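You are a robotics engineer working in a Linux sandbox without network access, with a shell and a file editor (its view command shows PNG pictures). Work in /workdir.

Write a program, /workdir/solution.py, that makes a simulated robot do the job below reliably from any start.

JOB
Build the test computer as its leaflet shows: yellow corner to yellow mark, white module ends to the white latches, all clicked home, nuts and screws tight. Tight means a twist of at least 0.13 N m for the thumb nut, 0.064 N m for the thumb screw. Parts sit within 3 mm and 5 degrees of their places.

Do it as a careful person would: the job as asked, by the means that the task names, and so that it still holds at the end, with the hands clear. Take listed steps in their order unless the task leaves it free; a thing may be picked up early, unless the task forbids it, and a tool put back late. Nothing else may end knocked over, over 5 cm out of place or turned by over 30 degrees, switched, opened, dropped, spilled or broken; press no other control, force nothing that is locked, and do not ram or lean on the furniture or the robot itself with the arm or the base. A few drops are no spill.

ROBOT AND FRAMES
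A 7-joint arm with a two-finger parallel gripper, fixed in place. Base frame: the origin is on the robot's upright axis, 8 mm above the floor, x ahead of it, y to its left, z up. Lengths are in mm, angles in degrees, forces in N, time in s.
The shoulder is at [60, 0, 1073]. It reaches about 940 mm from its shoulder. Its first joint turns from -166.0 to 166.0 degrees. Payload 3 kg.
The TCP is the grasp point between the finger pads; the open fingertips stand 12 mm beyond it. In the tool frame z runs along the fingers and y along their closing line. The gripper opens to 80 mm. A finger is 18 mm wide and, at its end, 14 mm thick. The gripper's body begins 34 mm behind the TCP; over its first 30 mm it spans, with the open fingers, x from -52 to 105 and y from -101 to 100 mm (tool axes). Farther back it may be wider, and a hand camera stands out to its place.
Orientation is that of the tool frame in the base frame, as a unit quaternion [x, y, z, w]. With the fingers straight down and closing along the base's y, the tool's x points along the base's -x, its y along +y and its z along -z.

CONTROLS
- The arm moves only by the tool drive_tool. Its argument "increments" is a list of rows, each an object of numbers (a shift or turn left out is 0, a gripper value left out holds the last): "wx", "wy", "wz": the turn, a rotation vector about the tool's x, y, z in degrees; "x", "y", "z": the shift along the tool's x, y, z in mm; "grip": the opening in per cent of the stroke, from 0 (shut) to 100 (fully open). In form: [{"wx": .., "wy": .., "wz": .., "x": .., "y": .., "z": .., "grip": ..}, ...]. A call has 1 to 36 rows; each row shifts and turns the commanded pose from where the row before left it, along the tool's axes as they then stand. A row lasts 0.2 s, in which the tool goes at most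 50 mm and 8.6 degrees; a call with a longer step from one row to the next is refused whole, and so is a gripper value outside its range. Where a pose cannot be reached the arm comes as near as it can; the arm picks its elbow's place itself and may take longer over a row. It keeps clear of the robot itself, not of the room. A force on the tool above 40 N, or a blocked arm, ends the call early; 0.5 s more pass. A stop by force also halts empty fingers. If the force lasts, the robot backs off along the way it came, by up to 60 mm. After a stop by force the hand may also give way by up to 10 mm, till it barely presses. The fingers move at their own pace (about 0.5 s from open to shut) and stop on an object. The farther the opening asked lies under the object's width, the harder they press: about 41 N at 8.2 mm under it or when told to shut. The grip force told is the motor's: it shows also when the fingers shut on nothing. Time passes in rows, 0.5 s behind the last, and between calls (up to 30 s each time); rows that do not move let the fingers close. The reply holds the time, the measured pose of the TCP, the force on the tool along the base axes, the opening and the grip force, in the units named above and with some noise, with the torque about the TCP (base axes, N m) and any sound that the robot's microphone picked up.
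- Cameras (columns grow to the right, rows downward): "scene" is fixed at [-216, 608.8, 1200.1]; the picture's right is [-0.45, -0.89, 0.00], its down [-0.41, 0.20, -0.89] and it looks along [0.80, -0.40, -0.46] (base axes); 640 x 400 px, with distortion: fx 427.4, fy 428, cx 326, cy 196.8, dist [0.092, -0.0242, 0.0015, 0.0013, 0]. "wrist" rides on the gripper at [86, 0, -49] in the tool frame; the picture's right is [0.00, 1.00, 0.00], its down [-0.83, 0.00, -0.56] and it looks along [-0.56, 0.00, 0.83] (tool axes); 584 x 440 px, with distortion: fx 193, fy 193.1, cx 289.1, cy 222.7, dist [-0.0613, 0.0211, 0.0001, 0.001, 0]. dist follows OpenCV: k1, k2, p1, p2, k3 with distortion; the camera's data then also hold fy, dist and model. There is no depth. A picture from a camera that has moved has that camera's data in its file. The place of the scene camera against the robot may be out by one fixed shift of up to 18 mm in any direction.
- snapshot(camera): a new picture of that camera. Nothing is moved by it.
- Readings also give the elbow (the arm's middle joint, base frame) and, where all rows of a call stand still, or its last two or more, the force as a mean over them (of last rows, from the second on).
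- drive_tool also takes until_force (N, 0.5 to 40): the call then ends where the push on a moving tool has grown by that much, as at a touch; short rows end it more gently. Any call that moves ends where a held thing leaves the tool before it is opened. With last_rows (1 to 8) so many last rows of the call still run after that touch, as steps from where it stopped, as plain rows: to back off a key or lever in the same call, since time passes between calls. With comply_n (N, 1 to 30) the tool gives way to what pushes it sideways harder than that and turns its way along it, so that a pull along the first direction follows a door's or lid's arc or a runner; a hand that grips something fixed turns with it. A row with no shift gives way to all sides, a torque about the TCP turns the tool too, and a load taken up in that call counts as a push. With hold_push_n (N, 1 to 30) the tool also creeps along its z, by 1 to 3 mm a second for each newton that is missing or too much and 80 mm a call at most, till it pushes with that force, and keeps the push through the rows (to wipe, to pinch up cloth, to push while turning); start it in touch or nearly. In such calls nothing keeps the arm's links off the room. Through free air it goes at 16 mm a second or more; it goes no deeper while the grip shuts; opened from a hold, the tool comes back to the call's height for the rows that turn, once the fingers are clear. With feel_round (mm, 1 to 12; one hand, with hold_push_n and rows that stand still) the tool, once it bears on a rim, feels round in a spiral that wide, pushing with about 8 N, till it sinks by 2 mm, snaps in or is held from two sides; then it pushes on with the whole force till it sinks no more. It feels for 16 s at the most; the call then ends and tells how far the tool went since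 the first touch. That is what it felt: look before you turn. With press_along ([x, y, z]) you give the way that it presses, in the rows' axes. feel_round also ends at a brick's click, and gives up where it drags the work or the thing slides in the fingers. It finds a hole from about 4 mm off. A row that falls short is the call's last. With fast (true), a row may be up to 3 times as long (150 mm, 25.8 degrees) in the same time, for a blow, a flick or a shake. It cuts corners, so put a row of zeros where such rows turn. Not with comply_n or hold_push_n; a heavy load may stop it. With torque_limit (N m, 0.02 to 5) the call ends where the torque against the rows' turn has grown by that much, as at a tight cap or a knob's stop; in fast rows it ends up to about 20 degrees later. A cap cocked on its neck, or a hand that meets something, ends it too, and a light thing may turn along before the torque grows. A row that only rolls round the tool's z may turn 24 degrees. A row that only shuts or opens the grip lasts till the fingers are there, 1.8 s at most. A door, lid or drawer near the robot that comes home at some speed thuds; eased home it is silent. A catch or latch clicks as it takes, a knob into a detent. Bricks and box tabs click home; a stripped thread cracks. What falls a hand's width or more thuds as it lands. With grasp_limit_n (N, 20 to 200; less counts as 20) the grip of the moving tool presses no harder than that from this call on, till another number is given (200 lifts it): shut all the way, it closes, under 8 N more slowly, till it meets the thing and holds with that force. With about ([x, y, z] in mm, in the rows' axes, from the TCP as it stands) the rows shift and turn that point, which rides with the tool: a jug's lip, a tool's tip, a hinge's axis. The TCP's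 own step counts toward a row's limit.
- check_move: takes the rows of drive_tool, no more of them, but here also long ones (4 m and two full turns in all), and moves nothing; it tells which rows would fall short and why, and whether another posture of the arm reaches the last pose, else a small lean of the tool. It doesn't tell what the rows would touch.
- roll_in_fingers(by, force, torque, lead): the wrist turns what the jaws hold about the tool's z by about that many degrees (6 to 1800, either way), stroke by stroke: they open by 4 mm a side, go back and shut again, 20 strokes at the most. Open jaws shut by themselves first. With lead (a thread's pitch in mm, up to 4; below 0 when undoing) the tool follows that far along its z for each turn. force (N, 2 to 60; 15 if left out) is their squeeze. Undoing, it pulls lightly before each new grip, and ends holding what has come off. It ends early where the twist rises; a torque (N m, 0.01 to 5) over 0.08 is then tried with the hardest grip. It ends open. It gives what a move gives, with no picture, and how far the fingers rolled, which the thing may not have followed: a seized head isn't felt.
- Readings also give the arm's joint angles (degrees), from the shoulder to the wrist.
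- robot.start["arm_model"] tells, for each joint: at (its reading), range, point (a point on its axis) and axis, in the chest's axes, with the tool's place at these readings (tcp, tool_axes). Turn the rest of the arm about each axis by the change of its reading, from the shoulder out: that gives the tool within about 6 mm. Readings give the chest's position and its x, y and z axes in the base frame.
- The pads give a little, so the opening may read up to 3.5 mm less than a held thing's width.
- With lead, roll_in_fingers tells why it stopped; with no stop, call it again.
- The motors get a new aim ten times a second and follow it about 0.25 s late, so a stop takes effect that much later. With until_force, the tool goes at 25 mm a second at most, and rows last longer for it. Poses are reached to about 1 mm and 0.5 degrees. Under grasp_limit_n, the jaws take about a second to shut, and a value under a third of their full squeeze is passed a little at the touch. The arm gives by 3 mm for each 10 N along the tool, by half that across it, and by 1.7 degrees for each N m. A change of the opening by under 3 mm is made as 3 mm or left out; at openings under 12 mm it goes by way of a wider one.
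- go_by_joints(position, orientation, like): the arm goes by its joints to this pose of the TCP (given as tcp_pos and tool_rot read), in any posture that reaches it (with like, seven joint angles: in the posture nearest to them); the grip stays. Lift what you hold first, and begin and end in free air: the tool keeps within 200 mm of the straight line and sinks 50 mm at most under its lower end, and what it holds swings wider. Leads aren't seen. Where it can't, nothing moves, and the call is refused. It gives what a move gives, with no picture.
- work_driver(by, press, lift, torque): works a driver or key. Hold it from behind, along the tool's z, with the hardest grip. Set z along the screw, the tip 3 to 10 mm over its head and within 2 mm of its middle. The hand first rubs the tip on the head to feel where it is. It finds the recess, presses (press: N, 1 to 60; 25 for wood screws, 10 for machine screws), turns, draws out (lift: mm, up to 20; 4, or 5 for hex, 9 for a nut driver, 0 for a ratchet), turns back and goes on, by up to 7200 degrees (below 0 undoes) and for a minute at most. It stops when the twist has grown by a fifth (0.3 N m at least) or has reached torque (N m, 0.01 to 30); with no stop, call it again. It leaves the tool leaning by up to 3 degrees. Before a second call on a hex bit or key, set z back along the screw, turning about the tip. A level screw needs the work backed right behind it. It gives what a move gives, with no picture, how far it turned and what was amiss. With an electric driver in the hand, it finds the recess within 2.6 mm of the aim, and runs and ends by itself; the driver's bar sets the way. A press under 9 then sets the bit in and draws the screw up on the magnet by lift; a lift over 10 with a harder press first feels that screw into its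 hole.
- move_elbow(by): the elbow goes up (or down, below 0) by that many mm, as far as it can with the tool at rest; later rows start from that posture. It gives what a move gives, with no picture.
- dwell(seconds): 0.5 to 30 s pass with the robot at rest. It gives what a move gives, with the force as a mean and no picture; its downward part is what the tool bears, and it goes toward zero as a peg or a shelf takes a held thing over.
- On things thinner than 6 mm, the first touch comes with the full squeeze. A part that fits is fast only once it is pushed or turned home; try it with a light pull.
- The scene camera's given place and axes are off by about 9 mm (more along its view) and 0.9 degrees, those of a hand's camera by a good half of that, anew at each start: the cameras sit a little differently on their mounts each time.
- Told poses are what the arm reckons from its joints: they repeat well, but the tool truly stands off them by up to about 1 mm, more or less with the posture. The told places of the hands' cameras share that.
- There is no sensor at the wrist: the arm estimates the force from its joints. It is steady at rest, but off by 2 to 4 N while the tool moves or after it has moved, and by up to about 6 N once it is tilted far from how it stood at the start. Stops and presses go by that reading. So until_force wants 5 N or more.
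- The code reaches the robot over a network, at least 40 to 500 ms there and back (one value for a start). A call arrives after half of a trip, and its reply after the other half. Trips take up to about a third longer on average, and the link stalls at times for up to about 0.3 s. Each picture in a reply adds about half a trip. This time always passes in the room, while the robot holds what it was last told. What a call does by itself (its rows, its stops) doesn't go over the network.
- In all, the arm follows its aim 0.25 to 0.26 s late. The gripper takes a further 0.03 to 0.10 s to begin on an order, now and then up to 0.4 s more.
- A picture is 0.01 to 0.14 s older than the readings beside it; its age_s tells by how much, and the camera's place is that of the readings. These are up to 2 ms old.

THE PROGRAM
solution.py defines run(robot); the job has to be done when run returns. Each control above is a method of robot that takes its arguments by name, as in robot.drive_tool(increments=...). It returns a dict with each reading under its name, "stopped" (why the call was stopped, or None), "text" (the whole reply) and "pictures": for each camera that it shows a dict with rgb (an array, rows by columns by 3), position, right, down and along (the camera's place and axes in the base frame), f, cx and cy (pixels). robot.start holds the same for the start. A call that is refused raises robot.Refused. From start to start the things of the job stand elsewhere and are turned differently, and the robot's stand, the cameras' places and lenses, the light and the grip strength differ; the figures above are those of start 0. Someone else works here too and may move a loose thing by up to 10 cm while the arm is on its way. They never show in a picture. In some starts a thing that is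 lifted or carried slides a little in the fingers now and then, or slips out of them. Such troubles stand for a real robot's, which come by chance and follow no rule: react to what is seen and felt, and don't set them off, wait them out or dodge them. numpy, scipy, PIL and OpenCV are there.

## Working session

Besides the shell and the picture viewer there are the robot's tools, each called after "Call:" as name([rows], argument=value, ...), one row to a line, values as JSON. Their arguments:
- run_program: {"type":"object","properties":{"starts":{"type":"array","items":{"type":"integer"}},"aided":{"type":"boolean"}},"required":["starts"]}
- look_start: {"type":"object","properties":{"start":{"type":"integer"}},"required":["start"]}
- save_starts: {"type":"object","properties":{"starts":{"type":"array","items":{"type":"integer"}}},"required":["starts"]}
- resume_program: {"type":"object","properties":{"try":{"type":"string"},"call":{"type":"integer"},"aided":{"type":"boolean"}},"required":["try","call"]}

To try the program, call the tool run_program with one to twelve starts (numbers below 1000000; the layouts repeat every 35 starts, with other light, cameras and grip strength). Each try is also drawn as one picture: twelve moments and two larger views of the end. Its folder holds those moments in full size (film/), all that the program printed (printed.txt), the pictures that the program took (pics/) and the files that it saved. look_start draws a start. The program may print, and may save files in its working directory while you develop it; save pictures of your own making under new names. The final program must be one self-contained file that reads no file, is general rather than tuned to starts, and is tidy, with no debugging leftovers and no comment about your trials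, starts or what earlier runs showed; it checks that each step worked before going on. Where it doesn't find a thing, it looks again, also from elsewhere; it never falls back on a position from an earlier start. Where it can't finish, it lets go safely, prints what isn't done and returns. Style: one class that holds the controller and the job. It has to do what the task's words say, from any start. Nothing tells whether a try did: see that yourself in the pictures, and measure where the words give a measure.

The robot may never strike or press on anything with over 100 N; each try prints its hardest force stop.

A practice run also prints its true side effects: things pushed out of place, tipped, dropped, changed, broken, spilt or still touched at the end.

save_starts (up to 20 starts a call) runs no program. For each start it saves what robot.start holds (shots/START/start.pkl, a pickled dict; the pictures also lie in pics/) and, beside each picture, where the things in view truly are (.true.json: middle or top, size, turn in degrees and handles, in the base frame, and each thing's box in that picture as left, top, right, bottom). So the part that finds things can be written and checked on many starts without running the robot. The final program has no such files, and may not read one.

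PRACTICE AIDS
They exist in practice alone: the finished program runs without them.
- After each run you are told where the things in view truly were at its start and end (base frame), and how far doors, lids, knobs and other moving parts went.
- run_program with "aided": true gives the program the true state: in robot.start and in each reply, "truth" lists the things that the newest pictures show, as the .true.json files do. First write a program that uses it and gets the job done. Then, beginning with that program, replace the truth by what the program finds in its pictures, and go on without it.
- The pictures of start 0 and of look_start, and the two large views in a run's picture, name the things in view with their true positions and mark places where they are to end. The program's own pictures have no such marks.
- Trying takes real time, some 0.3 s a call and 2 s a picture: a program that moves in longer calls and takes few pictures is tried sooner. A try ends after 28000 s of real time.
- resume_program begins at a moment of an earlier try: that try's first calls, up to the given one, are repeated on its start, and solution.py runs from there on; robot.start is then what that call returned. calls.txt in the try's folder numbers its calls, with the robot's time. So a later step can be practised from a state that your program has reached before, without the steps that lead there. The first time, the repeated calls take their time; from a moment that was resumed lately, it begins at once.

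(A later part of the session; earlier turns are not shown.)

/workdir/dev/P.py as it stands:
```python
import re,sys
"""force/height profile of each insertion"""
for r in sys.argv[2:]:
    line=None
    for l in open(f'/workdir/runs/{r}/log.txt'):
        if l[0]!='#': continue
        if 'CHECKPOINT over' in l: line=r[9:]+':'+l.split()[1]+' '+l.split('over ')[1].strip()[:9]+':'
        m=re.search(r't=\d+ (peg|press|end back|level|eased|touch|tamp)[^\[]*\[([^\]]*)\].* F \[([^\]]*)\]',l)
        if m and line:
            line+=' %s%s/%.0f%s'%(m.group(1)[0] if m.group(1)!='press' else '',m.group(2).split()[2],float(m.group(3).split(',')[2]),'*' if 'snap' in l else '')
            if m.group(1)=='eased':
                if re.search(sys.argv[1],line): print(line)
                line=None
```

```bash
cd /workdir; cat src/f_sight.py
```

```text
    # ------------------------------------------------------------ seeing

    def prepare(self, picture, on_hand=True):
        """A picture as a view, with the camera's true place and the parts that the hand hides."""
        view = make_view(picture)
        if on_hand:
            view.eye, view.tool = view.told @ self.mount_error, view.told @ inverse(self.mount)
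            view.gains = view.gains if self.gains is None else self.gains
            key = round(self.opening), *np.round(self.mount_error[:3, 3], 1)
            if key not in self.covers:
                self.covers[key] = cover_of(view, hand_shape(self.opening), view.tool)
            view.cover = self.covers[key]
        elif self.scene:
            view.eye, view.gains = self.scene.eye, self.scene.gains
            view.cover = cover_of(view, hand_shape(self.opening), self.tool)
        return view

    def snap(self, camera="wrist"):
        return self.prepare(self.robot.snapshot(camera=camera)["pictures"][camera], camera == "wrist")

    def viewpoint(self, target, way, distance, leans=(0, -20, -38, 20), rolls=range(-195, 110, 15), ideal=22):
        """The nearest tool pose whose camera sees the target from the given side, well clear of the fingers."""
        bearing = heading(target - self.shoulder)
        now = to_polar(self.shoulder, self.aim, self.reading["joint angles"])[5]
        homeward = unit(self.shoulder + 250 * Z - target)
        options = []
        for lean, roll, (share, farther) in itertools.product(
                leans, rolls, ((0, 1), (0, 1.2), (0, 1.45), (0.3, 1.2), (0.5, 1.6), (0.7, 2.2))):
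            toward = unit((1 - share) * unit(np.asarray(way, float)) + share * homeward)
            tool = from_polar(self.shoulder, (bearing, 0, 0, 0, lean, roll))
            tool[:3, 3] = target + toward * distance * farther - tool[:3, :3] @ self.mount[:3, 3]
            right, down, along = -toward @ (tool @ self.mount)[:3, :3]
            above, aside = np.degrees(np.arctan2([-down, abs(right)], along))
            if -12 < above < 37 and aside < 35 and self.lowest(tool, 80) > self.bench + 85:
                cost = abs(roll - now) + 2 * abs(above - ideal) + 1.5 * aside + 500 * share + 300 * farther
                options.append((cost, len(options), tool))
        for _, _, tool in sorted(options):
            if self.reachable(shift(*-12 * homeward) @ tool) and self.reachable(tool) and self.free(tool, 80) > 15:
                return tool
        return None

    def look(self, target, way=Z, distance=150.0, **wishes):
        tool = self.viewpoint(np.asarray(target, float), way, distance, **wishes)
        if tool is None:
            return []
        self.travel(tool, None if self.held else 80)
        return [self.snap()]

    def spot_board(self, views):
        """The likeliest pose of the board, which faces the robot, in these views."""
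        guesses = []
        for view in views:
            for pixel in blobs(cv2.blur(likeness(colours(view, all_pixels(view, 1)), "teal"), (13, 13)) > 0.2, 300)[:3]:
                for drop in range(190, 440, 25):
                    place = on_level(view, pixel, self.shoulder[2] - drop)
                    if norm(place[:2] - self.shoulder[:2]) < 800:
                        guesses += [shift(*place) @ turn(Z, heading(place) - yaw) for yaw in range(15, 166, 10)]
        found = search_shape(views, SHAPES["board"], guesses, spread(15, (0, 0, 6)), rounds=14) if guesses else []
        return found[0] if found and found[0].share > 0.1 else None

    def set_board(self, frame):
        """Takes a pose for the board, and for what is known to stand round it."""
        self.board, self.bench, self.things = frame, frame[2, 3] + BENCH, []
        self.add("board", frame).fitted = True
        self.add("backdrop", frame @ BACKDROP)

    def white_balance(self, views):
        """Takes the bench round the board for grey."""
        ring = [(x, y, BENCH) for x in range(-200, 201, 10) for y in range(-200, 220, 10) if y < -145 or y > 190]
        greys = []
        for view in views:
            points = carry(self.board, ring)
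            points = points[in_sight(view, points, [screen(SHAPES["board"], self.board)], 3.0)]
            greys.append(sample(view.image, project(view, points))[:, :3])
        for view in views:
            view.gains = np.float32(0.55 / np.median(np.vstack(greys), axis=0))
        return views[0].gains

    def find_board(self):
        """Finds the board, and on it the true place of the hand's camera."""
        height = self.tool[2, 3]
        views = [self.prepare(self.robot.start["pictures"][name], name == "wrist") for name in ("scene", "wrist")]
        for bearing in (None, 30, -20, 75, -65):
            if bearing is not None:
                self.travel(from_polar(self.shoulder, (bearing, 430, height, 0, 0, 0)))
                views = [self.snap()]
            found = self.spot_board(views)
            self.bench, self.things = height - 300, []
            if found is None:
                continue
            place = found.frame[:3, 3] - self.shoulder
            views = views[-1:]
            for inward, roll in ((110, 0), (0, -35)):
                self.travel(from_polar(self.shoulder, (heading(place), norm(place[:2]) - inward,
                                                       min(height, found.frame[2, 3] + 240), 0, 0, roll)))
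                views.append(self.snap())
            self.set_board(found.frame)
            self.gains = self.white_balance(views)
            found = self.spot_board(views)
            if found is not None and found.share > 0.35 and self.calibrate(views[1:], found.frame):
                return
        raise RuntimeError("the board was not found")

    def calibrate(self, views, frame):
        """Looks at the board from all round; tells whether the pictures agree."""
        shape = SHAPES["board"]
        self.set_board(fit_shape(views[-1:], shape, frame, spread(20, (0.01, 0.01, 5)), reaches=(10, 7, 5, 3, 2))[0])
        score = 0.0
        for roll, way in ((-80, (0.1, -0.1, 1)), (-110, (-0.5, -0.3, 1)), (-180, (0, -0.25, 1)), (-170, (0, 0.35, 1)),
                          (0, (0, -0.55, 1)), (10, (0, 0.1, 1)), (85, (0.1, -0.3, 1))):
            views += self.look(self.board[:3, 3], self.board[:3, :3] @ way, 215, rolls=(roll,), ideal=12)
            frame, self.mount_error, score = fit_mount(views, shape, self.board, self.mount_error, (12, 8, 5, 3))
            self.set_board(frame)
        self.gains = self.white_balance(views)
        frame, self.mount_error, score = fit_mount(views, shape, self.board, self.mount_error, (3, 2, 1.5))
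        self.set_board(frame)
        self.views = views
        return score > 0.15

    def calibrate_scene(self):
        """Finds the true place of the scene camera from the board in its first picture."""
        view = make_view(self.robot.start["pictures"]["scene"])
        self.white_balance([view])
        frame = search_shape([view], SHAPES["board"], [self.board], spread(12, 0.1), rounds=14)[0].frame
        frame, score = fit_shape([view], SHAPES["board"], frame, spread(10, 0.9), reaches=(6, 4, 3, 2, 1.5))
        view.eye = self.board @ inverse(frame) @ view.eye
        self.scene = view if score > 0.15 else None
        say("scene", round(score, 2), fmt(inverse(self.board) @ frame))  # DEVX

    def follow_board(self, views):
        """Checks in fresh views that the board is where it was; if not, all that is fitted has gone with it."""
        frame, _ = fit_shape(views, SHAPES["board"], self.board, spread((4, 4, 0.01), (*LEVEL, 1.5)),
                             reaches=(8, 5, 3, 2), screens=self.screens(self.things[0]))
        distance, angle = apart(frame, self.board)
        if distance > 0.8 or angle > 0.3:
            say("BOARD MOVED", fmt(inverse(self.board) @ frame))  # DEVX
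            for thing in self.things:
                thing.frame = frame @ inverse(self.board) @ thing.frame if thing.fitted else thing.frame
            self.board = frame

    def survey(self):
        """Pictures of the whole work area."""
        views = []
        for x, y in ((-100, -160), (-250, -120), (-400, -110), (-420, 60), (-330, 200), (-205, 60), (-120, 190),
                     (110, 190), (290, 170), (430, 120), (410, -70), (230, -110)):
            views += self.look(carry(self.board, (x, y, BENCH)), Z, 230, ideal=5, rolls=range(-30, 31, 15)) or self.look(
                carry(self.board, (x, y, BENCH)), Z, 230)
        return views

    def add(self, kind, frame=None):
        self.things.append(Record(kind=kind, shape=SHAPES[kind], frame=frame, merit=0.0, fitted=False, askew=False,
                                  doubted=False, tight=False, place=None, mishaps=0))
        return self.things[-1]

    def screens(self, *but):
        return [screen(thing.shape, thing.frame) for thing in self.things
                if thing.frame is not None and thing.kind not in ("other work", "pedestal")
                and not any(thing is each for each in (self.held, *but))]

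    def sightings(self, thing, views, near=None, within=170):
        """Poses that the views suggest for a thing, anywhere on the bench or near a place; the likeliest first."""
        kind, doubt = thing.kind, leeway(thing.kind, thing.askew)
        mates = [other for other in self.things if other is thing or {kind, other.kind} in NESTED]
        overlap = -min(3.0, 0.3 * thing.shape.size.min())
        for frame in self.hunches(thing):
            found = max((judge(views, kind, each, doubt / 2, self.screens(thing), (8, 5, 3, 2, 1.5))
                         for each in [frame] + twins(kind, frame)), key=lambda each: each.merit)
            found.merit *= thing.askew or self.room(thing.shape, found.frame, 1.0, mates) > overlap
            yield found
        xs, ys = np.arange(-550, 520, 3.0), np.arange(-205, 320, 3.0)
        if near is not None:
            x, y, _ = np.clip(carry(inverse(self.board), near), (-550, -205, 0), (520, 320, 0))
            xs, ys = xs[np.abs(xs - x) < within], ys[np.abs(ys - y) < within]

        def on_top_of(bases, rise):
            screens = self.screens(thing, *bases)
            grid = carry(self.board, np.stack(np.meshgrid(xs, ys, BENCH + rise), axis=-1)[:, :, 0])
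            for place in spots(views, kind, grid, screens):
                if not bases or any(gap(thing.shape, shift(*place), base.shape, base.frame, 20.0) < 20 for base in bases):
                    found = identify(views, kind, place, self.bench + rise, doubt, screens)
                    found.merit *= self.room(thing.shape, found.frame, 1.0, mates) > overlap
                    yield found

        searches = [on_top_of([], 0)]
        if thing.askew:
            searches += [on_top_of(self.things[:1], -BENCH), on_top_of([
                other for other in self.things if other.kind in STANDS and other.frame is not None], 12)]
        for each in itertools.zip_longest(*searches):
            yield from filter(None, each)

    def seek(self, thing, views, near=None, tries=4, within=170):
        """The best of the first few sightings."""
        best = Record(frame=None, merit=0.0)
        for count, found in enumerate(itertools.islice(self.sightings(thing, views, near, within), tries if views else 0)):
            best = max(best, found, key=lambda each: each.merit)
            if best.merit > max(1.0 - 0.1 * count, 0.75):
                break
        return best

    def hunches(self, thing):
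        """Poses worth a try: where a thing was last seen, and cards and their rack together."""
        frames = [] if thing.frame is None else [thing.frame]
        for other in self.things:
            if other.frame is not None and other.kind == "card rack" and thing.kind in RACK_SLOTS:
                frames += [other.frame @ turn(Z, yaw) @ shift(*RACK_SLOTS[thing.kind]) for yaw in (0, 180)]
            if other.frame is not None and other.kind in RACK_SLOTS and thing.kind == "card rack" and other.frame[2, 2] > 0.9:
                level = shift(*other.frame[:2, 3], self.bench) @ turn(Z, heading(other.frame[:, 1]) - 90)
                frames.append(level @ shift(x=-RACK_SLOTS[other.kind][0]))
        return frames

    def take_stock(self, views):
        """Finds the parts, and what stands round them; what was found first helps with the rest."""
        shape, doubt = SHAPES["leaflet"], spread((40, 40, 0.5), (*LEVEL, 6))
        nearest = sorted(views, key=lambda view: -sharpness(view, (self.board @ BACKDROP)[:3, 3]))[:5]
        fits = [fit_shape(nearest, shape, self.board @ shift(x, y + 250) @ turn(Z, yaw) @ shift(y=-250) @ BACKDROP, doubt,
                          reaches=(14, 8, 4, 2), screens=self.screens()[:1])
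                for x in (-40, 0, 40) for y in (-45, -15, 15) for yaw in (-5, 5)]
        edge = self.board @ FRONT_EDGE
        self.edge = fit_shape([view for view in views if (inverse(edge) @ view.eye)[1, 3] < 155], SHAPES["bench"], edge,
                              spread((0.01, 20, 0.01), (*LEVEL, 3)), anchor=edge, reaches=(10, 6, 3, 2))[0]
        self.things[1:] = []
        self.add("pedestal", shift(*self.shoulder))
        self.add("flanks", self.board @ BACKDROP)
        self.add("other work", self.board @ shift(z=BENCH))
        self.add("leaflet", max(fits, key=lambda fit: fit[1])[0])
        wanted = [self.add(kind) for kind in STOCK]
        for thing in wanted:
            found = self.seek(thing, views, tries=6)
            if found.merit > 0.4:
                thing.frame, thing.merit = found.frame, found.merit
        for thing in wanted:
            frame = thing.frame
            if thing.merit < (0.8 if thing.kind in GROUPS else 0.5) and thing.kind not in GRIPS and not self.examine(thing):
                if thing.kind in GROUPS:
                    raise LookupError(f"no sight of the {thing.kind}")
                thing.frame = frame
        self.unpack()

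    def unpack(self):
        """Tells apart the things that were found together with their stands."""
        for group in [thing for thing in self.things if thing.kind in GROUPS]:
            self.things = [thing for thing in self.things if thing is not group]
            for kind, offset in GROUPS[group.kind]:
                self.add(kind, None if group.frame is None else group.frame @ shift(*offset))

    def close_views(self, place, size):
        """Pictures of a place from above and from two sides."""
        inward = unit(np.r_[(self.shoulder - place)[:2], 0])
        sideward = np.cross(Z, inward)
        views = []
        for way in (Z + 0.1 * inward, Z + 0.6 * sideward + 0.3 * inward, Z - 0.6 * sideward + 0.3 * inward):
            views += self.look(place, way, 120 + 0.25 * size, ideal=15)
        return views

    def leads(self, thing):
        """Poses at which to look for a thing: where it was, round about there, then all over the bench."""
        last = thing.frame
        if last is not None:
            yield last
            place = carry(last, thing.shape.middle)
            found = self.seek(thing, self.close_views(place, 300), place, tries=8)
            if found.merit > 0.3:
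                yield found.frame
        for fresh in (False, True):
            self.views = self.survey() if fresh else self.views
            found = sorted(itertools.islice(self.sightings(thing, self.views), 14), key=lambda each: -each.merit)
            yield from (each.frame for each in found[:4] if each.merit > 0.15)

    def likelier(self, thing, found, views):
        """The pose found for a thing, or its resting pose on the bench if that fits about as well."""
        if thing.kind in GRIPS and (thing.askew or thing.kind in CARD_SLOTS):
            level = judge(views, thing.kind, settled(thing.kind, found.frame, self.bench),
                          spread((3, 3, 0.3), (*LEVEL, 6)), self.screens(thing))
            say("level", round(level.merit, 2), np.round(apart(level.frame, found.frame), 1))  # DEVX
            if level.merit > 0.8 * found.merit:
                thing.askew = False
                return level.frame
        return found.frame

    def examine(self, thing):
        """Takes close pictures of a thing and fits its pose; returns the pictures, or none if it is not found."""
        for frame in self.leads(thing):
            for _ in range(3):
                thing.frame, place = frame, carry(frame, thing.shape.middle)
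                views = self.close_views(place, thing.shape.size.max())
                found = self.seek(thing, views, place, within=120)
                say("close", thing.kind, round(found.merit, 2), found.frame is not None and fmt(inverse(self.board) @ found.frame))  # DEVX
                if found.merit < 0.6:
                    break
                frame = found.frame
                if norm(carry(frame, thing.shape.middle) - place) < 25:
                    thing.frame, thing.merit = self.likelier(thing, found, views), found.merit
                    return views
            thing.frame = None
        return []
```

```bash
cd /workdir; cat src/g_hand.py src/h_job.py src/z_run.py; cat dev/h_base.py dev/h_full.py 2>/dev/null || ls dev
```

```text
    # ------------------------------------------------------------ handling

    def set_jaws(self, opening):
        self.drive([self.aim] * 3, opening, grasp_limit_n=200)

    def pick(self, thing, grip, views):
        """Takes a thing in a grip, after a last look from just before it."""
        self.travel(thing.frame @ grip.tool @ shift(z=-HOVER), grip.opening)
        view, screens = self.snap(), self.screens(thing)
        if unit(view.eye[:3, 3] - (thing.frame @ grip.tool)[:3, 3])[2] > 0.3:
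            last = judge([view], thing.kind, thing.frame, spread(2, 2), screens, (6, 3, 2))
            say("hover", thing.kind, round(last.merit, 2), round(thing.merit, 2), np.round(step_of(inverse(thing.frame) @ last.frame)[:3], 1), err(thing))  # DEVX
            thing.doubted = last.merit < 0.35 and not thing.doubted
            if thing.doubted:
                raise RuntimeError(f"the {thing.kind} is not where it was")
            thing.frame = judge([view] * 2 + views, thing.kind, thing.frame, leeway(thing.kind) / 4, screens, (3, 2, 1.5)).frame
        tool = thing.frame @ grip.tool
        tool = shift(z=max(0, -0.3 - self.off_bench(carry(tool, outline(hand_shape(grip.opening)))))) @ tool
        self.settle(tool, stride=6, until_force=12)
        self.set_jaws(0)
        say("closed", self.opening, "want", round(grip.width, 1), self.reading["grip_force"], self.reading["force"])  # DEVX
        if not (grip.width - 4.5 if grip.use == FIT else 0.4 * grip.width) < self.opening < grip.width + 3 or self.opening < 0.5:
            self.set_jaws(grip.opening)
            raise RuntimeError(f"the {thing.kind} was not gripped")
        thing.grip, thing.width, thing.down, self.held = inverse(grip.tool), self.opening, -tool[2, :3], thing
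        thing.grip[[0, 2], 3] += (inverse(self.tool) @ thing.frame @ grip.tool)[[0, 2], 3]
        thing.taken = thing.grip
        self.glide(shift(z=25) @ self.aim, stride=6, rest=0, until_force=max(ENTRIES[thing.kind].push, 16))
        self.glide(shift(z=35) @ self.aim, stride=15)

    def see_in_hand(self, views, proof=1.2):
        """Finds how the held thing sits in the fingers. That it slid or swung has to fit so many times better."""
        thing, tool, ray = self.held, views[0].tool, unit(self.mount[:3, 3])
        expected = tool @ thing.taken
        frame, score = fit_shape(views, thing.shape, expected, spread((0.6, 0.1, 0.6), (0.1, 0.8, 0.1)), anchor=tool,
                                 reaches=(4, 2.5, 1.5))
        down = min((unit(way * (1, 0, 1) + 0.1 * Z) for way in (thing.down, -tool[2, :3])), key=lambda way: abs(way @ ray))
        slides = (0, 3, 6, -3) if abs(down @ ray) < 0.85 else (0,)
        anchor, loose = tool @ pose(axes_from(down, np.cross(Y, down))), spread((0.6, 0.1, len(slides)), (0.1, 6, 0.1))
        guesses = [anchor @ shift(z=slide) @ turn(Y, swing) @ inverse(anchor) @ expected
                   for slide in slides for swing in (0, -6, 6)]
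        other, better = max((fit_shape(views, thing.shape, guess, loose, anchor, (5, 3, 2, 1.5), expected=expected)
                             for guess in guesses), key=lambda fit: fit[1])
        moved = better > proof * (score + 0.02) and len(slides) > 1
        say("in hand", thing.kind, self.opening, moved, [(float(round(s, 2)), slid(tool, f, thing)) for f, s in ((frame, score), (other, better))], err(thing, other if moved else frame), "was", err(thing, tool @ thing.grip)[:22])  # DEVX
        thing.grip = inverse(tool) @ (other if moved else frame)
        thing.taken = thing.grip if moved else thing.taken

    def sight(self, seat, proof):
        """Looks at the held thing and at what takes it; returns the seat as the camera sees it from here."""
        view, base = self.snap(), self.base_of(self.held.kind)
        self.see_in_hand([view, self.snap("scene")] if self.scene and ENTRIES[self.held.kind].half else [view], proof)
        frame, score = fit_shape([view], base.shape, base.frame, spread((1.0, 1.0, 0.4), (0.1, 0.1, 0.2)),
                                 anchor=shift(*seat[:3, 3]), reaches=(3, 2, 1.5),
                                 screens=self.screens(base) + [screen(self.held.shape, view.tool @ self.held.grip)])
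        say("base", round(score, 2), np.round((inverse(seat) @ frame @ inverse(base.frame) @ seat)[:3, 3], 2))  # DEVX
        return frame @ inverse(base.frame) @ seat

    def base_of(self, kind):
        return next(thing for thing in self.things if thing.kind == ("heat sink" if kind == "cooler fan" else "board"))

    def lead(self, *frames, stride=2.0):
        """Leads the held thing slowly through poses, in or near touch; returns the force on it."""
        tools = [frame @ inverse(self.held.grip) for frame in frames]
        return self.creep(subdivide([self.aim, *tools], stride, 1.0))

    def creep(self, tools):
        self.drive(tools + tools[-1:] * 2)
        return np.subtract(self.reading["force"], self.unloaded)

    def weigh(self):
        self.drive([self.aim] * 2)
        self.unloaded = np.array(self.reading["mean force"])

    def height_over(self, goal):
        return (self.tool @ self.held.grip - goal)[2, 3]

    def press(self, force, most):
        """Pushes straight down by so many mm at most, till the force is reached or something clicks.

        The hand gives way sideward, and wiggles under a firm push so that nothing stays caught on a chamfer.
        """
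        load, floor = np.subtract(self.reading["force"], self.unloaded), self.tool[2, 3] - most
        for _ in range(16):
            if load[2] > (min(force, 24) if self.clicked else force) - 1 or self.tool[2, 3] < floor:
                break
            goal = shift(*load[:2] / 3.5, -np.clip((force - load[2]) / 2.6, 1, 3 if load[2] < 9 else 2.2)) @ self.aim
            load = self.creep([goal @ shift(y=side) for side in ((0, 0) if load[2] < 9 else (1.5, 1.5, -1.5, -1.5, 0))])
            rep(self, "press", self.dbg)  # DEVX

    def ease_off(self):
        self.creep(subdivide([self.aim, pose(self.aim[:3, :3], self.tool[:3, 3])], 5))

    def slot_in(self, goal, entry):
        """Sets a long edge into its slot: one end first, against the slot's end, then the other."""
        def tipped(along, height, rise):
            return (goal @ shift(0, along - entry.half, entry.mouth + height)
                    @ turn(X, np.degrees(rise / entry.half / 2)) @ shift(y=entry.half))

        self.lead(tipped(1.6, 2, 5), tipped(1.6, -2.6, 5))
        self.lead(tipped(-2.4, -2.6, 5), stride=1)
        rep(self, "end back", goal)  # DEVX
        self.lead(tipped(-2.4, -2.6, 0), tipped(-1.2, -4.5, 0), stride=1)
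        rep(self, "level", goal)  # DEVX
        return True

    def touch(self, goal, start, lowest):
        """Lowers the held part from a height over a pose till it bears on something; returns its height there."""
        now, height = self.aim @ self.held.grip, start - 4
        self.lead(shift(z=max(0, start + (goal - now)[2, 3])) @ now, *[shift(z=start) @ goal] * 2, shift(z=height) @ goal)
        while self.height_over(goal) < height + 1.5 and height > lowest - 1.5:
            height -= 1.5 if self.height_over(goal) > height + 0.6 else 2.5
            self.lead(shift(z=height) @ goal)
        rep(self, "touch", self.dbg)  # DEVX
        return self.height_over(goal)

    def peg_in(self, goal, entry):
        """Sets a part on its seat, trying round about till it sinks in; tells whether it is worth a push."""
        closing = unit((inverse(goal) @ self.aim)[:3, 1] * (1, 1, 0))
        rim, depth, heights = entry.mouth, entry.mouth - entry.stop, {}

        def probe(place):
            return self.touch(goal @ shift(*np.dot(place, [np.cross(closing, Z), closing])), rim + 3, rim - depth - 3)

        if entry.rim:
            felt = probe((0, entry.rim))
            rim = felt if felt > rim - 4 else rim
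        for _ in range(entry.tries):
            lower = [place for place, height in heights.items() if entry.sunk / 2 < rim - height <= entry.sunk]
            place = min((place for place in itertools.product(range(-6, 7), range(-2, 3)) if place not in heights),
                        key=lambda place: norm((place - np.mean(lower or [(0, 0)], 0)) * (1 if lower else 0.45, 1)))
            heights[place] = height = probe(place)
            if entry.sunk < rim - height < depth + 3:
                return True
            if height > rim + 0.7:
                rim, heights = height, {place: height}
        if entry.push > 10:
            probe(min(heights, key=heights.get))
        return entry.push > 10

    def insert(self, seat):
        """Brings the held part to its seat and pushes it home; tells whether it clicked, if it should."""
        entry = ENTRIES[self.held.kind]
        ahead = shift(0, -3 * bool(entry.half), entry.mouth + 7)
        self.travel(seat @ shift(0, ahead[1, 3], entry.high) @ inverse(self.held.grip))
        for attempt, (x, y) in enumerate(((0, 0), (0, -1), (0.8, 0.8), (-0.8, 0), (0, 2))[:5 if entry.half else 3]):
            self.settle(self.sight(seat, 1.05 if attempt else 1.2) @ ahead @ inverse(self.held.grip), stride=10, until_force=12)
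            self.weigh()
            checkpoint(self, "over " + self.held.kind)  # DEVX
            goal, self.clicked = self.sight(seat, 1.2), False
            self.dbg = goal  # DEVX
            if self.slot_in(goal @ shift(x, y), entry) if entry.half else self.peg_in(goal, entry):
                self.press(entry.push, entry.mouth + 2)
                self.ease_off()
                rep(self, "eased", goal)  # DEVX
                if self.clicked or entry.push < 10:
                    return True
                if attempt and self.height_over(goal) < 2.5:
                    return False
            self.lead(goal @ ahead @ shift(y=-ahead[1, 3], z=4), stride=3)
        raise RuntimeError(f"the {self.held.kind} did not go home")

    def tamp(self, thing, seat):
        """Presses a part that slides in the fingers home with their tips."""
        tools = [seat @ shift(z=thing.shape.high[0, 2] + TIP + 9) @ turn(Z, yaw) @ DOWNWARD @ shift(y=5) for yaw in (90, 270)]
        tool = next(filter(self.posture, tools), tools[0])
        self.travel(shift(z=HOVER) @ tool, 0)
        self.settle(tool, stride=6, until_force=12)
        self.weigh()
        self.press(36, 11)
        self.ease_off()
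        self.glide(shift(z=HOVER) @ tool, stride=10)
        if not self.clicked:
            raise RuntimeError(f"the {thing.kind} did not click")

    def put_down(self, goal):
        """Lays the held thing down; to the bench's edge it comes from over the bench."""
        tool = shift(z=40) @ goal @ inverse(self.held.grip)
        inland = shift(*self.edge[:3, 1] * max(0, 80 - (inverse(self.edge) @ goal)[1, 3])) @ tool
        self.travel(inland if self.reachable(inland) and self.free(inland, self.opening) > 12 else tool)
        self.see_in_hand([self.snap()])
        self.glide(*(shift(z=height) @ goal @ inverse(self.held.grip) for height in (30, 8)), stride=10, until_force=12)
        self.dbg = goal  # DEVX
        self.touch(goal, 7, -2)
        self.ease_off()

    def release(self, opening):
        """Lets go, opening the jaws no wider than there is room for, and draws back."""
        if self.clearance(self.aim, opening, 2.0) < min(1.5, self.clearance(self.aim, self.opening, 2.0) - 0.5):
            opening = self.opening + SLACK + 0.6
        thing, self.held = self.held, None
        thing.frame, thing.askew = self.tool @ thing.grip, True
        self.set_jaws(opening)
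        self.glide(self.aim @ shift(z=-HOVER), stride=10)

    def shove(self, move):
        self.travel(shift(z=HOVER) @ move.tool, move.opening)
        self.settle(move.tool, stride=6, until_force=10)
        move.thing.frame = shift(*0.8 * move.push) @ move.thing.frame
        self.glide(shift(*move.push) @ move.tool, stride=5, until_force=12)
        self.glide(shift(*HOVER * Z - 2 * unit(move.push)) @ self.aim, stride=10)

    def screw_down(self, thing, degrees):
        """Runs a nut or screw down between the fingers, by so many degrees or till it is tight."""
        thread = THREADS[thing.kind]
        over = self.board @ shift(*thing.place) @ shift(z=thread.height)
        tools = [over @ turn(Z, yaw + 28) @ DOWNWARD for yaw in (90, 270)]
        tool = next(each for each in tools if self.posture(each) and self.posture(each @ turn(Z, 60)))
        self.travel(tool @ shift(z=-HOVER), thread.opening)
        self.settle(tool, stride=6, until_force=10)
        checkpoint(self, "round " + thing.kind)  # DEVX

        def roll(stroke, twist):
            self.glide(tool, opening=thread.opening, rest=0)
            reply = self.note(self.robot.roll_in_fingers(by=stroke, force=15, lead=0.8, torque=twist))
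            self.lose_aim()
            if reply["stopped"] or reply.get("strokes") != 1: rep(self, "rolled %s" % twist, over)  # DEVX
            return "torque asked for" in str(reply["stopped"])

        thing.tight = any(roll(thread.stroke, thread.twists[0]) for _ in range(degrees // thread.stroke))
        if thing.tight:
            any(roll(56, thread.twists[1]) for _ in range(2))
        self.glide(self.aim @ shift(z=-HOVER), stride=10)

    def recover(self):
        """Frees the hand after a mishap: what it still holds is laid on the open bench."""
        thing = self.held
        if thing:
            thing.frame, thing.askew, thing.width = self.tool @ thing.grip, True, 0.0
        if thing and self.opening > 0.5:
            self.glide(shift(z=40) @ self.aim, stride=8)
            self.lay_down(thing)
        elif thing:
            self.held = None
            thing.frame[2, 3] += self.bench + 5 - carry(thing.frame, outline(thing.shape))[:, 2].min()
        if self.clearance(self.aim, self.opening) < 15:
            self.glide(self.aim @ shift(z=-HOVER), stride=10)

    def lay_down(self, thing):
        """Lowers a thing onto the open bench by feel, however it hangs in the fingers."""
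        for place in self.open_places(thing, 8):
            tool = turn(Z, heading(place - self.shoulder) - heading(self.aim[:3, 3] - self.shoulder)) @ self.aim
            tool[:3, 3] = place
            tool = shift(z=self.bench + 1 - self.lowest(tool, 80)) @ tool
            if self.reachable(tool) and self.room(hand_shape(80), tool, 10.0) > 5:
                break
        self.travel(shift(z=CRUISE) @ tool)
        with contextlib.suppress(RuntimeError):
            self.glide(tool, stride=5, until_force=6)
        self.release(min(self.opening + 20, 80))
    # ------------------------------------------------------------ the job

    def seats(self, kind, place):
        """The poses in which a part fits its place."""
        seat = self.board @ shift(*place)
        if kind == "cooler fan":
            seat = self.base_of(kind).frame @ shift(*np.subtract(place, SINK_SEAT))
        return [seat @ turn(Z, yaw) for yaw in range(0, 360, ENTRIES[kind].symmetry)]

    def bother(self, thing):
        """How hard a part will be to take, as far as is known."""
        picks = [] if thing.frame is None else self.picks(thing, thing.frame, 3)
        return min((cost + 150 * (grip.use == MOVE) for cost, grip in picks), default=1000) + 40 * thing.mishaps

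    def next_move(self, places):
        """Looks at the parts that are due, and plans the next move of the handiest one."""
        parts = sorted((thing for thing in self.things if thing.kind in places and not thing.fitted), key=self.bother)
        if "cooler fan" in places:
            self.inspect(self.base_of("cooler fan"), self.base_of("cooler fan").frame, 4.5)
        for thing in parts:
            views, thing.place = self.examine(thing), places[thing.kind]
            move = views and self.plan(thing, self.seats(thing.kind, thing.place))
            if move:
                return move, views
        for thing in parts:
            move = thing.frame is not None and self.plan_shove(thing)
            if move:
                return move, []
        raise LookupError(f"the {parts[0].kind} " + ("was not found" if parts[0].frame is None else "cannot be reached"))

    def inspect(self, thing, seat, tolerance):
        """Checks in close pictures that a part sits on its seat."""
        before, views = self.board, self.close_views(carry(seat, thing.shape.middle), thing.shape.size.max())
        self.follow_board(views)
        seat = self.board @ inverse(before) @ seat
        found = max((judge(views, thing.kind, frame, spread(1.5, 2), self.screens(thing), (4, 3, 2, 1.5))
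                     for frame in (seat, thing.frame)), key=lambda each: each.merit)
        distance, angle = apart(seat @ shift(*thing.shape.middle), found.frame @ shift(*thing.shape.middle))
        say("INSPECT", thing.kind, round(found.merit, 2), fmt(inverse(seat) @ found.frame), err(thing, seat))  # DEVX
        thing.frame = pose(seat[:3, :3] if thing.kind != "heat sink" else turn(Z, heading(found.frame[:, 0]))[:3, :3], found.frame[:3, 3])
        if distance > tolerance or angle > 5 or found.merit < 0.1:
            thing.frame = found.frame
            raise RuntimeError(f"the {thing.kind} is not on its seat")

    def carry_out(self, move, views):
        thing = move.thing
        if move.grip is None:
            return self.shove(move)
        say("PLAN", thing.kind, move.grip.use, round(move.cost), fmt(move.grip.tool), "->", fmt(inverse(self.board) @ move.goal))  # DEVX
        self.setbacks.append(thing.frame @ move.grip.tool)
        self.pick(thing, move.grip, views)
        self.see_in_hand([self.snap()])
        self.setbacks.pop()
        if move.final:
            home = self.insert(move.goal)
            self.release(move.grip.opening)
            if not home:
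                self.tamp(thing, move.goal)
            if thing.kind in THREADS:
                self.screw_down(thing, THREADS[thing.kind].run)
            self.inspect(thing, move.goal, 4.5 if self.clicked else 2.8)
            thing.fitted = True
        else:
            self.setbacks.append(move.goal @ move.grip.tool)
            self.put_down(move.goal)
            self.setbacks.pop()
            self.release(move.grip.opening)
            thing.frame = move.goal

    def fit_parts(self, step):
        """Fits the parts of a step, striking off their places; a mishap means another try."""
        last = None
        for _ in range(8 + 8 * len(step)):
            move = None
            try:
                if not step:
                    return self.tighten_all()
                move, views = self.next_move(dict(reversed(step)))
                self.carry_out(move, views)
                if move.thing.fitted:
                    step.remove((move.thing.kind, move.thing.place))
            except (RuntimeError, self.robot.Refused) as mishap:
                say("MISHAP", mishap, [f.name for f in traceback.extract_tb(mishap.__traceback__)][1:])  # DEVX
                last = mishap
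                if move:
                    move.thing.mishaps += 1
                self.free_hand()
            self.glide(self.aim); checkpoint(self, "move done")  # DEVX
        raise LookupError(f"too many tries; last mishap: {last}")

    def tighten_all(self):
        for thing in self.things:
            if thing.kind in THREADS and thing.fitted and not thing.tight:
                self.screw_down(thing, 1800)
                if not thing.tight:
                    print(f"A {thing.kind} is as tight as the fingers get it, but its twist was not confirmed.")
                    thing.tight = True

    def free_hand(self):
        """Recovers from a mishap, even if that brings another."""
        for _ in range(3):
            with contextlib.suppress(RuntimeError, self.robot.Refused):
                return self.recover()
        if self.held:
            self.release(self.opening + 8)

    def build(self):
        try:
            self.find_board()
            self.calibrate_scene()
            self.views += self.survey()
            self.take_stock(self.views)
            say("STOCK", [(t.kind[:9], round(t.merit, 1)) for t in self.things if t.kind in STOCK and t.merit < 0.9])  # DEVX
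            for step in self.todo:
                self.fit_parts(step)
        except (LookupError, RuntimeError, self.robot.Refused) as trouble:
            say("GIVE UP", traceback.format_exc())  # DEVX
            print(f"Not finished ({trouble}). Still to be fitted: {', '.join(kind for step in self.todo for kind, _ in step)}.")
        with contextlib.suppress(RuntimeError, self.robot.Refused):
            self.find_way(self.home(), None)
def run(robot):
    Builder(robot).build()
import pickle, time, traceback, os, warnings
warnings.simplefilter('ignore', UserWarning)
np.set_printoptions(suppress=True, precision=2, linewidth=200)
def fmt(F):
    return '%s ypr %s' % (np.round(F[:3, 3], 1), np.round(Rotation.from_matrix(F[:3, :3]).as_euler('ZYX', degrees=True), 1))
class Spy:
    """wraps the robot: counts calls, logs them, stores pictures"""
    def __init__(s, robot, n0=0):
        s._r = robot; s.start = robot.start; s.Refused = robot.Refused; s.n = n0; s.log = open('log.txt', 'w'); s.owner = None; s.t0 = time.time(); s.t = 0
        s.truth = robot.start.get('truth')
    def __getattr__(s, name):
        f = getattr(s._r, name)
        def call(**kw):
            s.n += 1
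            try: r = f(**kw)
            except s.Refused as e:
                s.log.write('%d %s REFUSED %s\n' % (s.n, name, e)); s.log.flush(); raise
            s.t = r.get('t', s.t)
            k = {a: (b if a != 'increments' else '%d rows grip %s' % (len(b), b[-1].get('grip'))) for a, b in kw.items()}
            skip = ('text', 'pictures', 'truth', 'elbow', 'chest position', 'chest axes', 'tool_rot', 'taken', "joints allow a turn about the tool's z of")
            s.log.write('%d [%.0f] %s %s -> %s\n' % (s.n, time.time() - s.t0, name, k, {a: b for a, b in r.items() if a not in skip and b is not None})); s.log.flush()
            if name == 'snapshot':
                s.truth = r.get('truth'); o = s.owner
                pic = dict(r['pictures'][kw['camera']]); pic['rgb'] = cv2.imencode('.png', pic['rgb'])[1]
                pickle.dump(dict(n=s.n, cam=kw['camera'], pic=pic, truth=s.truth, opening=o.opening, held=o.held and (o.held.kind, o.held.grip)), open('shots.pkl', 'ab'))
            return r
        return call
def say(*a):
    SPY.log.write('# %d t=%.0f ' % (SPY.n, SPY.t) + ' '.join(str(x) for x in a) + '\n'); SPY.log.flush()
def state(b):
    d = {k: v for k, v in vars(b).items() if k not in ('robot', 'overview', 'covers', 'reading', 'views') and not callable(v)}
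    d['things'] = [Record(**{**vars(t), 'shape': None}) for t in b.things]; d['held'] = next((c for c, t in zip(d['things'], b.things) if t is b.held), None)
    d['scene'] = b.scene and Record(eye=b.scene.eye, gains=b.scene.gains)
    d['reading'] = {k: v for k, v in b.reading.items() if k != 'pictures'}
    return d
def checkpoint(b, tag):
    say('CHECKPOINT', tag); pickle.dump(state(b), open('cp_%d.pkl' % SPY.n, 'wb'))
def begin(robot, cp=None):
    global SPY
    SPY = Spy(robot, int(cp.split('_')[-1]) if cp else 0)
    if cp:
        b = Builder.__new__(Builder); vars(b).update(pickle.load(open('/workdir/runs/%s.pkl' % cp, 'rb'))); b.robot = SPY; b.overview = []; b.covers = {}; b.views = []; b.setbacks = getattr(b, 'setbacks', [])
        for t in b.things: t.shape = SHAPES[t.kind]; t.doubted = False; t.mishaps = getattr(t, 'mishaps', 0)
        if 'tcp_pos' in robot.start: b.note(robot.start)
    else:
        b = Builder(SPY)
    SPY.owner = b
    return b
TN = {'stick in its stand': 'boot stick', 'processor on its stand': 'processor', 'memory module': 'long memory module'}
def err(t, frame=None):
    c = carry(t.frame if frame is None else frame, t.shape.middle)
    T = [x for x in SPY.truth or [] if x['name'] == TN.get(t.kind, t.kind)]
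    if not T: return ''
    x = min(T, key=lambda x: norm(c - x['centre']))
    return 'ERR %s yaw %s tilt %s z %s' % (np.round(c - x['centre'], 1), x['yaw'], x['tilt'], x['foot_top_z'])
def get(b, kind, k=0): return [t for t in b.things if t.kind == kind][k]
def rep(b, tag, goal=None):
    r = b.reading; F = b.tool @ b.held.grip if b.held else b.tool
    say(tag, fmt(inverse(b.board if goal is None else goal) @ F), 'F', r.get('mean force', r['force']), 'T', r['ft_torque'], 'op', r['opening'], {k: v for k, v in r.items() if k not in ('t', 'tcp_pos', 'tool_rot', 'force', 'mean force', 'ft_torque', 'opening', 'grip_force', 'joint angles', 'elbow', 'chest position', 'chest axes', 'text', 'pictures', 'truth', 'stops so far', "joints allow a turn about the tool's z of") and v is not None and not k.startswith('stopped ')})
def slid(tool, f, t):
    s = step_of(inverse(tool) @ f @ inverse(t.grip)); return '%.1f %.1f %.1fd' % (s[0], s[2], np.degrees(s[4]))
def run(robot):
    b = begin(robot); b.build(); say('END', b.todo)
```

```bash
cd /workdir; cp -r src bak/src_034; cat dev/L.py | head -40; cat dev/F.sh; python3 dev/L.py 034_start36 | tail -12
```

```text
#!/usr/bin/env python3
"""L.py RUN [from [to]] : one line per move"""
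import sys,re
run=sys.argv[1]; lo=int(sys.argv[2]) if len(sys.argv)>2 else 0; hi=int(sys.argv[3]) if len(sys.argv)>3 else 1e9
kind=sys.argv[4] if len(sys.argv)>4 else ''
SH={'thumb screw':'screw','thumb nut':'nut','memory module':'mod','heat sink':'sink','cooler fan':'fan','graphics card':'gfx','sound card':'snd','network card':'net','processor':'cpu','boot stick':'stick'}
def nums(s): return [float(x) for x in re.findall(r'-?\d+\.?\d*',s)]
def V(s,n=3,f='%.0f'): return ','.join(f%x for x in nums(s)[:n])
line=[];pegs=0;last=None;rep=0
def flush():
    global line,last,rep
    s=' '.join(line); line=[]
    if s and kind in s:
        key=re.sub(r'[-\d.,]+','',s)
        rep=rep+1 if key==last and '!' in s else 0; last=key
        if rep<2: print(s)
for l in open(f'/workdir/runs/{run}/log.txt'):
    if l[0]!='#':
        m=re.search(r"'heard': '([^']*)'",l)
        if m and l.split()[0].isdigit() and lo<=int(l.split()[0])<=hi: line.append('<'+m.group(1)+'>')
        continue
    l=l.replace('np.float64','')
    _,n,t,rest=l.strip().split(' ',3); n=int(n)
    if not lo<=n<=hi: continue
    for a,b in SH.items(): rest=rest.replace(a,b)
    w=rest.split(); B=re.findall(r'\[[^\]]*\]',rest)
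    if w[0]=='close': line.append(f'{n}:{w[1]}{w[2] if w[2][0].isdigit() else ""}@{V(B[0]) if B else None}')
    elif w[0]=='PLAN': line.append(f'{w[2].upper()}{w[3]}({V(B[0])};{V(B[1])})->{V(B[2],2)}')
    elif w[0]=='hover': line.append(f'h{w[2]}')
    elif w[0]=='closed': line.append(f'c{w[1]}/{w[3]}')
    elif w[0]=='in':
        e=re.search(r'ERR (\[[^\]]*\])',rest); e=nums(e.group(1)) if e else [0]
        if 'True' in rest or max(map(abs,e))>1.6: line.append(f'{n}:'+('SLID' if 'True' in rest else 'ERR')+','.join('%.1f'%x for x in e))
    elif w[0] in('peg','touch'): pegs+=1
    elif w[0]=='eased': line.append(f'{n}:p{pegs}e({V(B[0],3,"%.1f")})'); pegs=0
    elif w[0]=='INSPECT': line.append(f'I{w[2]}({V(B[0],3,"%.1f")})'+(f'z{-nums(B[2])[2]:.1f}' if len(B)>2 else ''))
    elif w[0]=='rolled': line.append('T' if 'asked for' in rest else ('r' if "'stopped'" not in rest else 'R:'+rest.split("'stopped': ")[1][:50]))
    elif w[0]=='MISHAP': line.append(f'{n}:! '+re.sub(r'; the commanded[^\[]*|stopped in |\'|carry_out, ','',rest[7:].replace("'",'')))
    elif w[0]=='CHECKPOINT':
        if 'done' in rest: pegs=0; line.append(f'cp{n}'); flush()
#!/bin/bash
# F.sh RUN from to [exclude-pattern] [width]
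grep "^#" /workdir/runs/$1/log.txt | awk -v a=$2 -v b=$3 '$2>=a && $2<=b' | grep -v "${4:-CHECKP}" | sed -e 's/ T \[.*op/ op/' -e 's/t=[0-9]* //' -e 's/np.float64//g' -e 's/  */ /g' -e 's/ z \[.*\] was/ was/' -e 's/^# //' | cut -c1-${5:-160}
945:gfx2.66@-451,-151,-9 FIT221(-6,0,58;-90,0,180)->-58,45 945:GO HOME 948:! a pose is out of reach [pick, travel] cp949
1011:gfx2.54@-451,-151,-9 MOVE183(5,20,32;-90,0,90)->-421,-152 h2.71 c62.2/63.0 cp1030
1039:gfx2.59@-421,-152,-9 FIT163(-6,0,58;-90,0,180)->-58,45 c13.7/13.5 1047:ERR2.0,0.6,-0.0 1051:SLID0.8,-1.0,-0.2 <snap> 1066:p0e(-1.2,0.6,-0.5) I1.55(-0.1,-0.1,0.1)z0.4 cp1078
1087:screw1.66@-272,-139,-15 MOVE171(-8,0,17;180,-76,0)->-318,-152 h1.34 c12.6/13.8 cp1108
1117:screw1.22@-318,-151,-13 FIT150(-9,0,22;180,41,180)->-138,135 h2.0 c12.6/13.5 1126:ERR1.8,-0.6,0.2 1138:p2e(0.4,-0.2,4.2) r r T T I0.83(0.4,-0.5,-1.2)z-0.2 cp1162
1171:screw1.54@-208,-119,-15 MOVE174(-8,0,17;0,76,0)->-318,-152 h2.09 c12.6/13.8 1184:ERR1.9,0.1,-0.5 cp1192
1201:screw1.39@-318,-152,-14 FIT144(-9,0,22;180,41,180)->-98,135 h1.9 c12.3/13.5 1221:p2e(-0.0,-0.4,4.3) r r T T I0.79(0.2,-0.3,-1.1)z-0.2 cp1245
1254:screw1.19@-266,-32,-15 MOVE296(-6,1,14;90,35,90)->-318,-152 h1.47 c12.6/25.4 1263:SLID-0.4,-0.4,-5.8 1266:SLID3.9,0.8,-3.4 cp1275
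1284:screw1.54@-325,-162,-18 MOVE156(-6,0,19;0,90,0)->-318,-152 h1.43 c12.6/13.8 1292:ERR2.1,-0.1,-0.7 1295:SLID1.4,-0.5,-0.1 cp1303
1312:screw1.4@-318,-151,-15 FIT135(-9,0,22;180,41,180)->-58,135 h2.27 c12.6/13.5 1320:ERR1.8,0.3,0.2 1332:p2e(0.2,-0.0,4.1) r r T T I0.88(0.2,-0.6,-1.1)z-0.2 cp1356
1365:stick1.49@357,-129,-17 FIT23(0,0,40;180,0,180)->55,-100 h3.59 c8.1/8.4 1373:ERR0.2,-2.1,-0.4 1375:! row 29: the held thing left the tool[insert, travel, find_way, follow, glide, drive] cp1376
1385:stick0.93@77,-134,5 1385:GIVE UP Traceback (most recent call last): 1387:END [[], [], [], [], [], [], [], [('stick', (55.0, -100.0, 3.0))]]
```

```bash
cd /workdir; python3 dev/P.py boot 034_start36 034_start37 034_start38 034_start40 034_start44; for s in 36 37 38 39 40 42 44 56; do echo == $s; grep -E "MISHAP|GO HOME|END" runs/034_start$s/log.txt | cut -c1-170; done
```

```text
37:1281 boot stic: t8.1/6 6.8/11 5.3/12 1.9/9* 1.5/18 1.5/23 1.5/29 e1.6/2
38:1237 boot stic: t8./5 6.8/10 5./8 1.9/9* 1.8/15 1.8/19 1.8/24 e1.8/-1
40:1245 boot stic: t8./3 6.5/6 5.3/12 1.8/8* 1./13 0.9/20 0.8/25 e0.8/-2
44:1252 boot stic: t7.9/5 6.6/11 5.3/12 1.7/10* 1.4/16 1.4/21 1.4/26 e1.4/0
== 36
# 201 t=308 MISHAP stopped in row 4: the held thing left the tool; the commanded pose is now the measured one ['carry_out', 'insert', 'travel', 'find_way', 'follow', 'gli
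# 892 t=1890 MISHAP stopped in row 8: the force on the tool passed its limit at 40 N (the readings are from after the stop); the commanded pose is now the measured one ['
# 932 t=1960 GO HOME
# 935 t=1967 MISHAP a pose is out of reach ['carry_out', 'pick', 'travel']
# 945 t=1980 GO HOME
# 948 t=1987 MISHAP a pose is out of reach ['carry_out', 'pick', 'travel']
# 958 t=2001 GO HOME
# 961 t=2008 MISHAP a pose is out of reach ['carry_out', 'pick', 'travel']
# 971 t=2021 GO HOME
# 974 t=2028 MISHAP a pose is out of reach ['carry_out', 'pick', 'travel']
# 984 t=2042 GO HOME
# 987 t=2049 MISHAP a pose is out of reach ['carry_out', 'pick', 'travel']
# 997 t=2062 GO HOME
# 1000 t=2070 MISHAP a pose is out of reach ['carry_out', 'pick', 'travel']
# 1375 t=3205 MISHAP stopped in row 29: the held thing left the tool; the commanded pose is now the measured one ['carry_out', 'insert', 'travel', 'find_way', 'follow', '
# 1387 t=3223 END [[], [], [], [], [], [], [], [('boot stick', (55.0, -100.0, 3.0))]]
== 37
# 307 t=612 MISHAP the thumb nut is not where it was ['carry_out', 'pick']
# 1306 t=2728 END [[], [], [], [], [], [], [], []]
== 38
# 885 t=1715 MISHAP the graphics card is not where it was ['carry_out', 'pick']
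# 1262 t=2763 END [[], [], [], [], [], [], [], []]
== 39
# 829 t=1845 MISHAP the network card was not gripped ['carry_out', 'pick']
# 846 t=1877 MISHAP the network card was not gripped ['carry_out', 'pick']
# 863 t=1908 MISHAP the network card was not gripped ['carry_out', 'pick']
# 1522 t=3158 END [[], [], [], [], [], [('network card', (-98.0, 45.0, 3.0))], [('thumb screw', (-138.0, 135.0, 64.7)), ('thumb screw', (-98.0, 135.0, 64.7)), ('thumb scr
== 40
# 1270 t=2692 END [[], [], [], [], [], [], [], []]
== 42
# 174 t=272 MISHAP stopped in row 15: the held thing left the tool; the commanded pose is now the measured one ['carry_out', 'put_down', 'travel', 'find_way', 'follow', '
# 203 t=323 MISHAP stopped in row 17: the held thing left the tool; the commanded pose is now the measured one ['carry_out', 'put_down', 'travel', 'find_way', 'follow', '
# 378 t=818 END [[], [], [('thumb nut', (55.0, 47.0, 15.0))], [('cooler fan', (55.0, -5.0, 44.4))], [('memory module', (-7.0, -5.0, 3.0)), ('memory module', (117.0, -5.0,
== 44
# 1277 t=2852 END [[], [], [], [], [], [], [], []]
== 56
# 1039 t=2062 MISHAP stopped in row 8: the force on the tool passed its limit at 40 N (the readings are from after the stop); the commanded pose is now the measured one [
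# 1250 t=2401 MISHAP stopped in row 8: the force on the tool passed its limit at 40 N (the readings are from after the stop); the commanded pose is now the measured one [
# 1362 t=2566 MISHAP stopped in row 10: the force on the tool passed its limit at 40 N (the readings are from after the stop); the commanded pose is now the measured one 
# 2027 t=3550 END [[], [], [], [], [], [], [('thumb screw', (-98.0, 135.0, 64.7)), ('thumb screw', (-58.0, 135.0, 64.7))], [('boot stick', (55.0, -100.0, 3.0))]]
```

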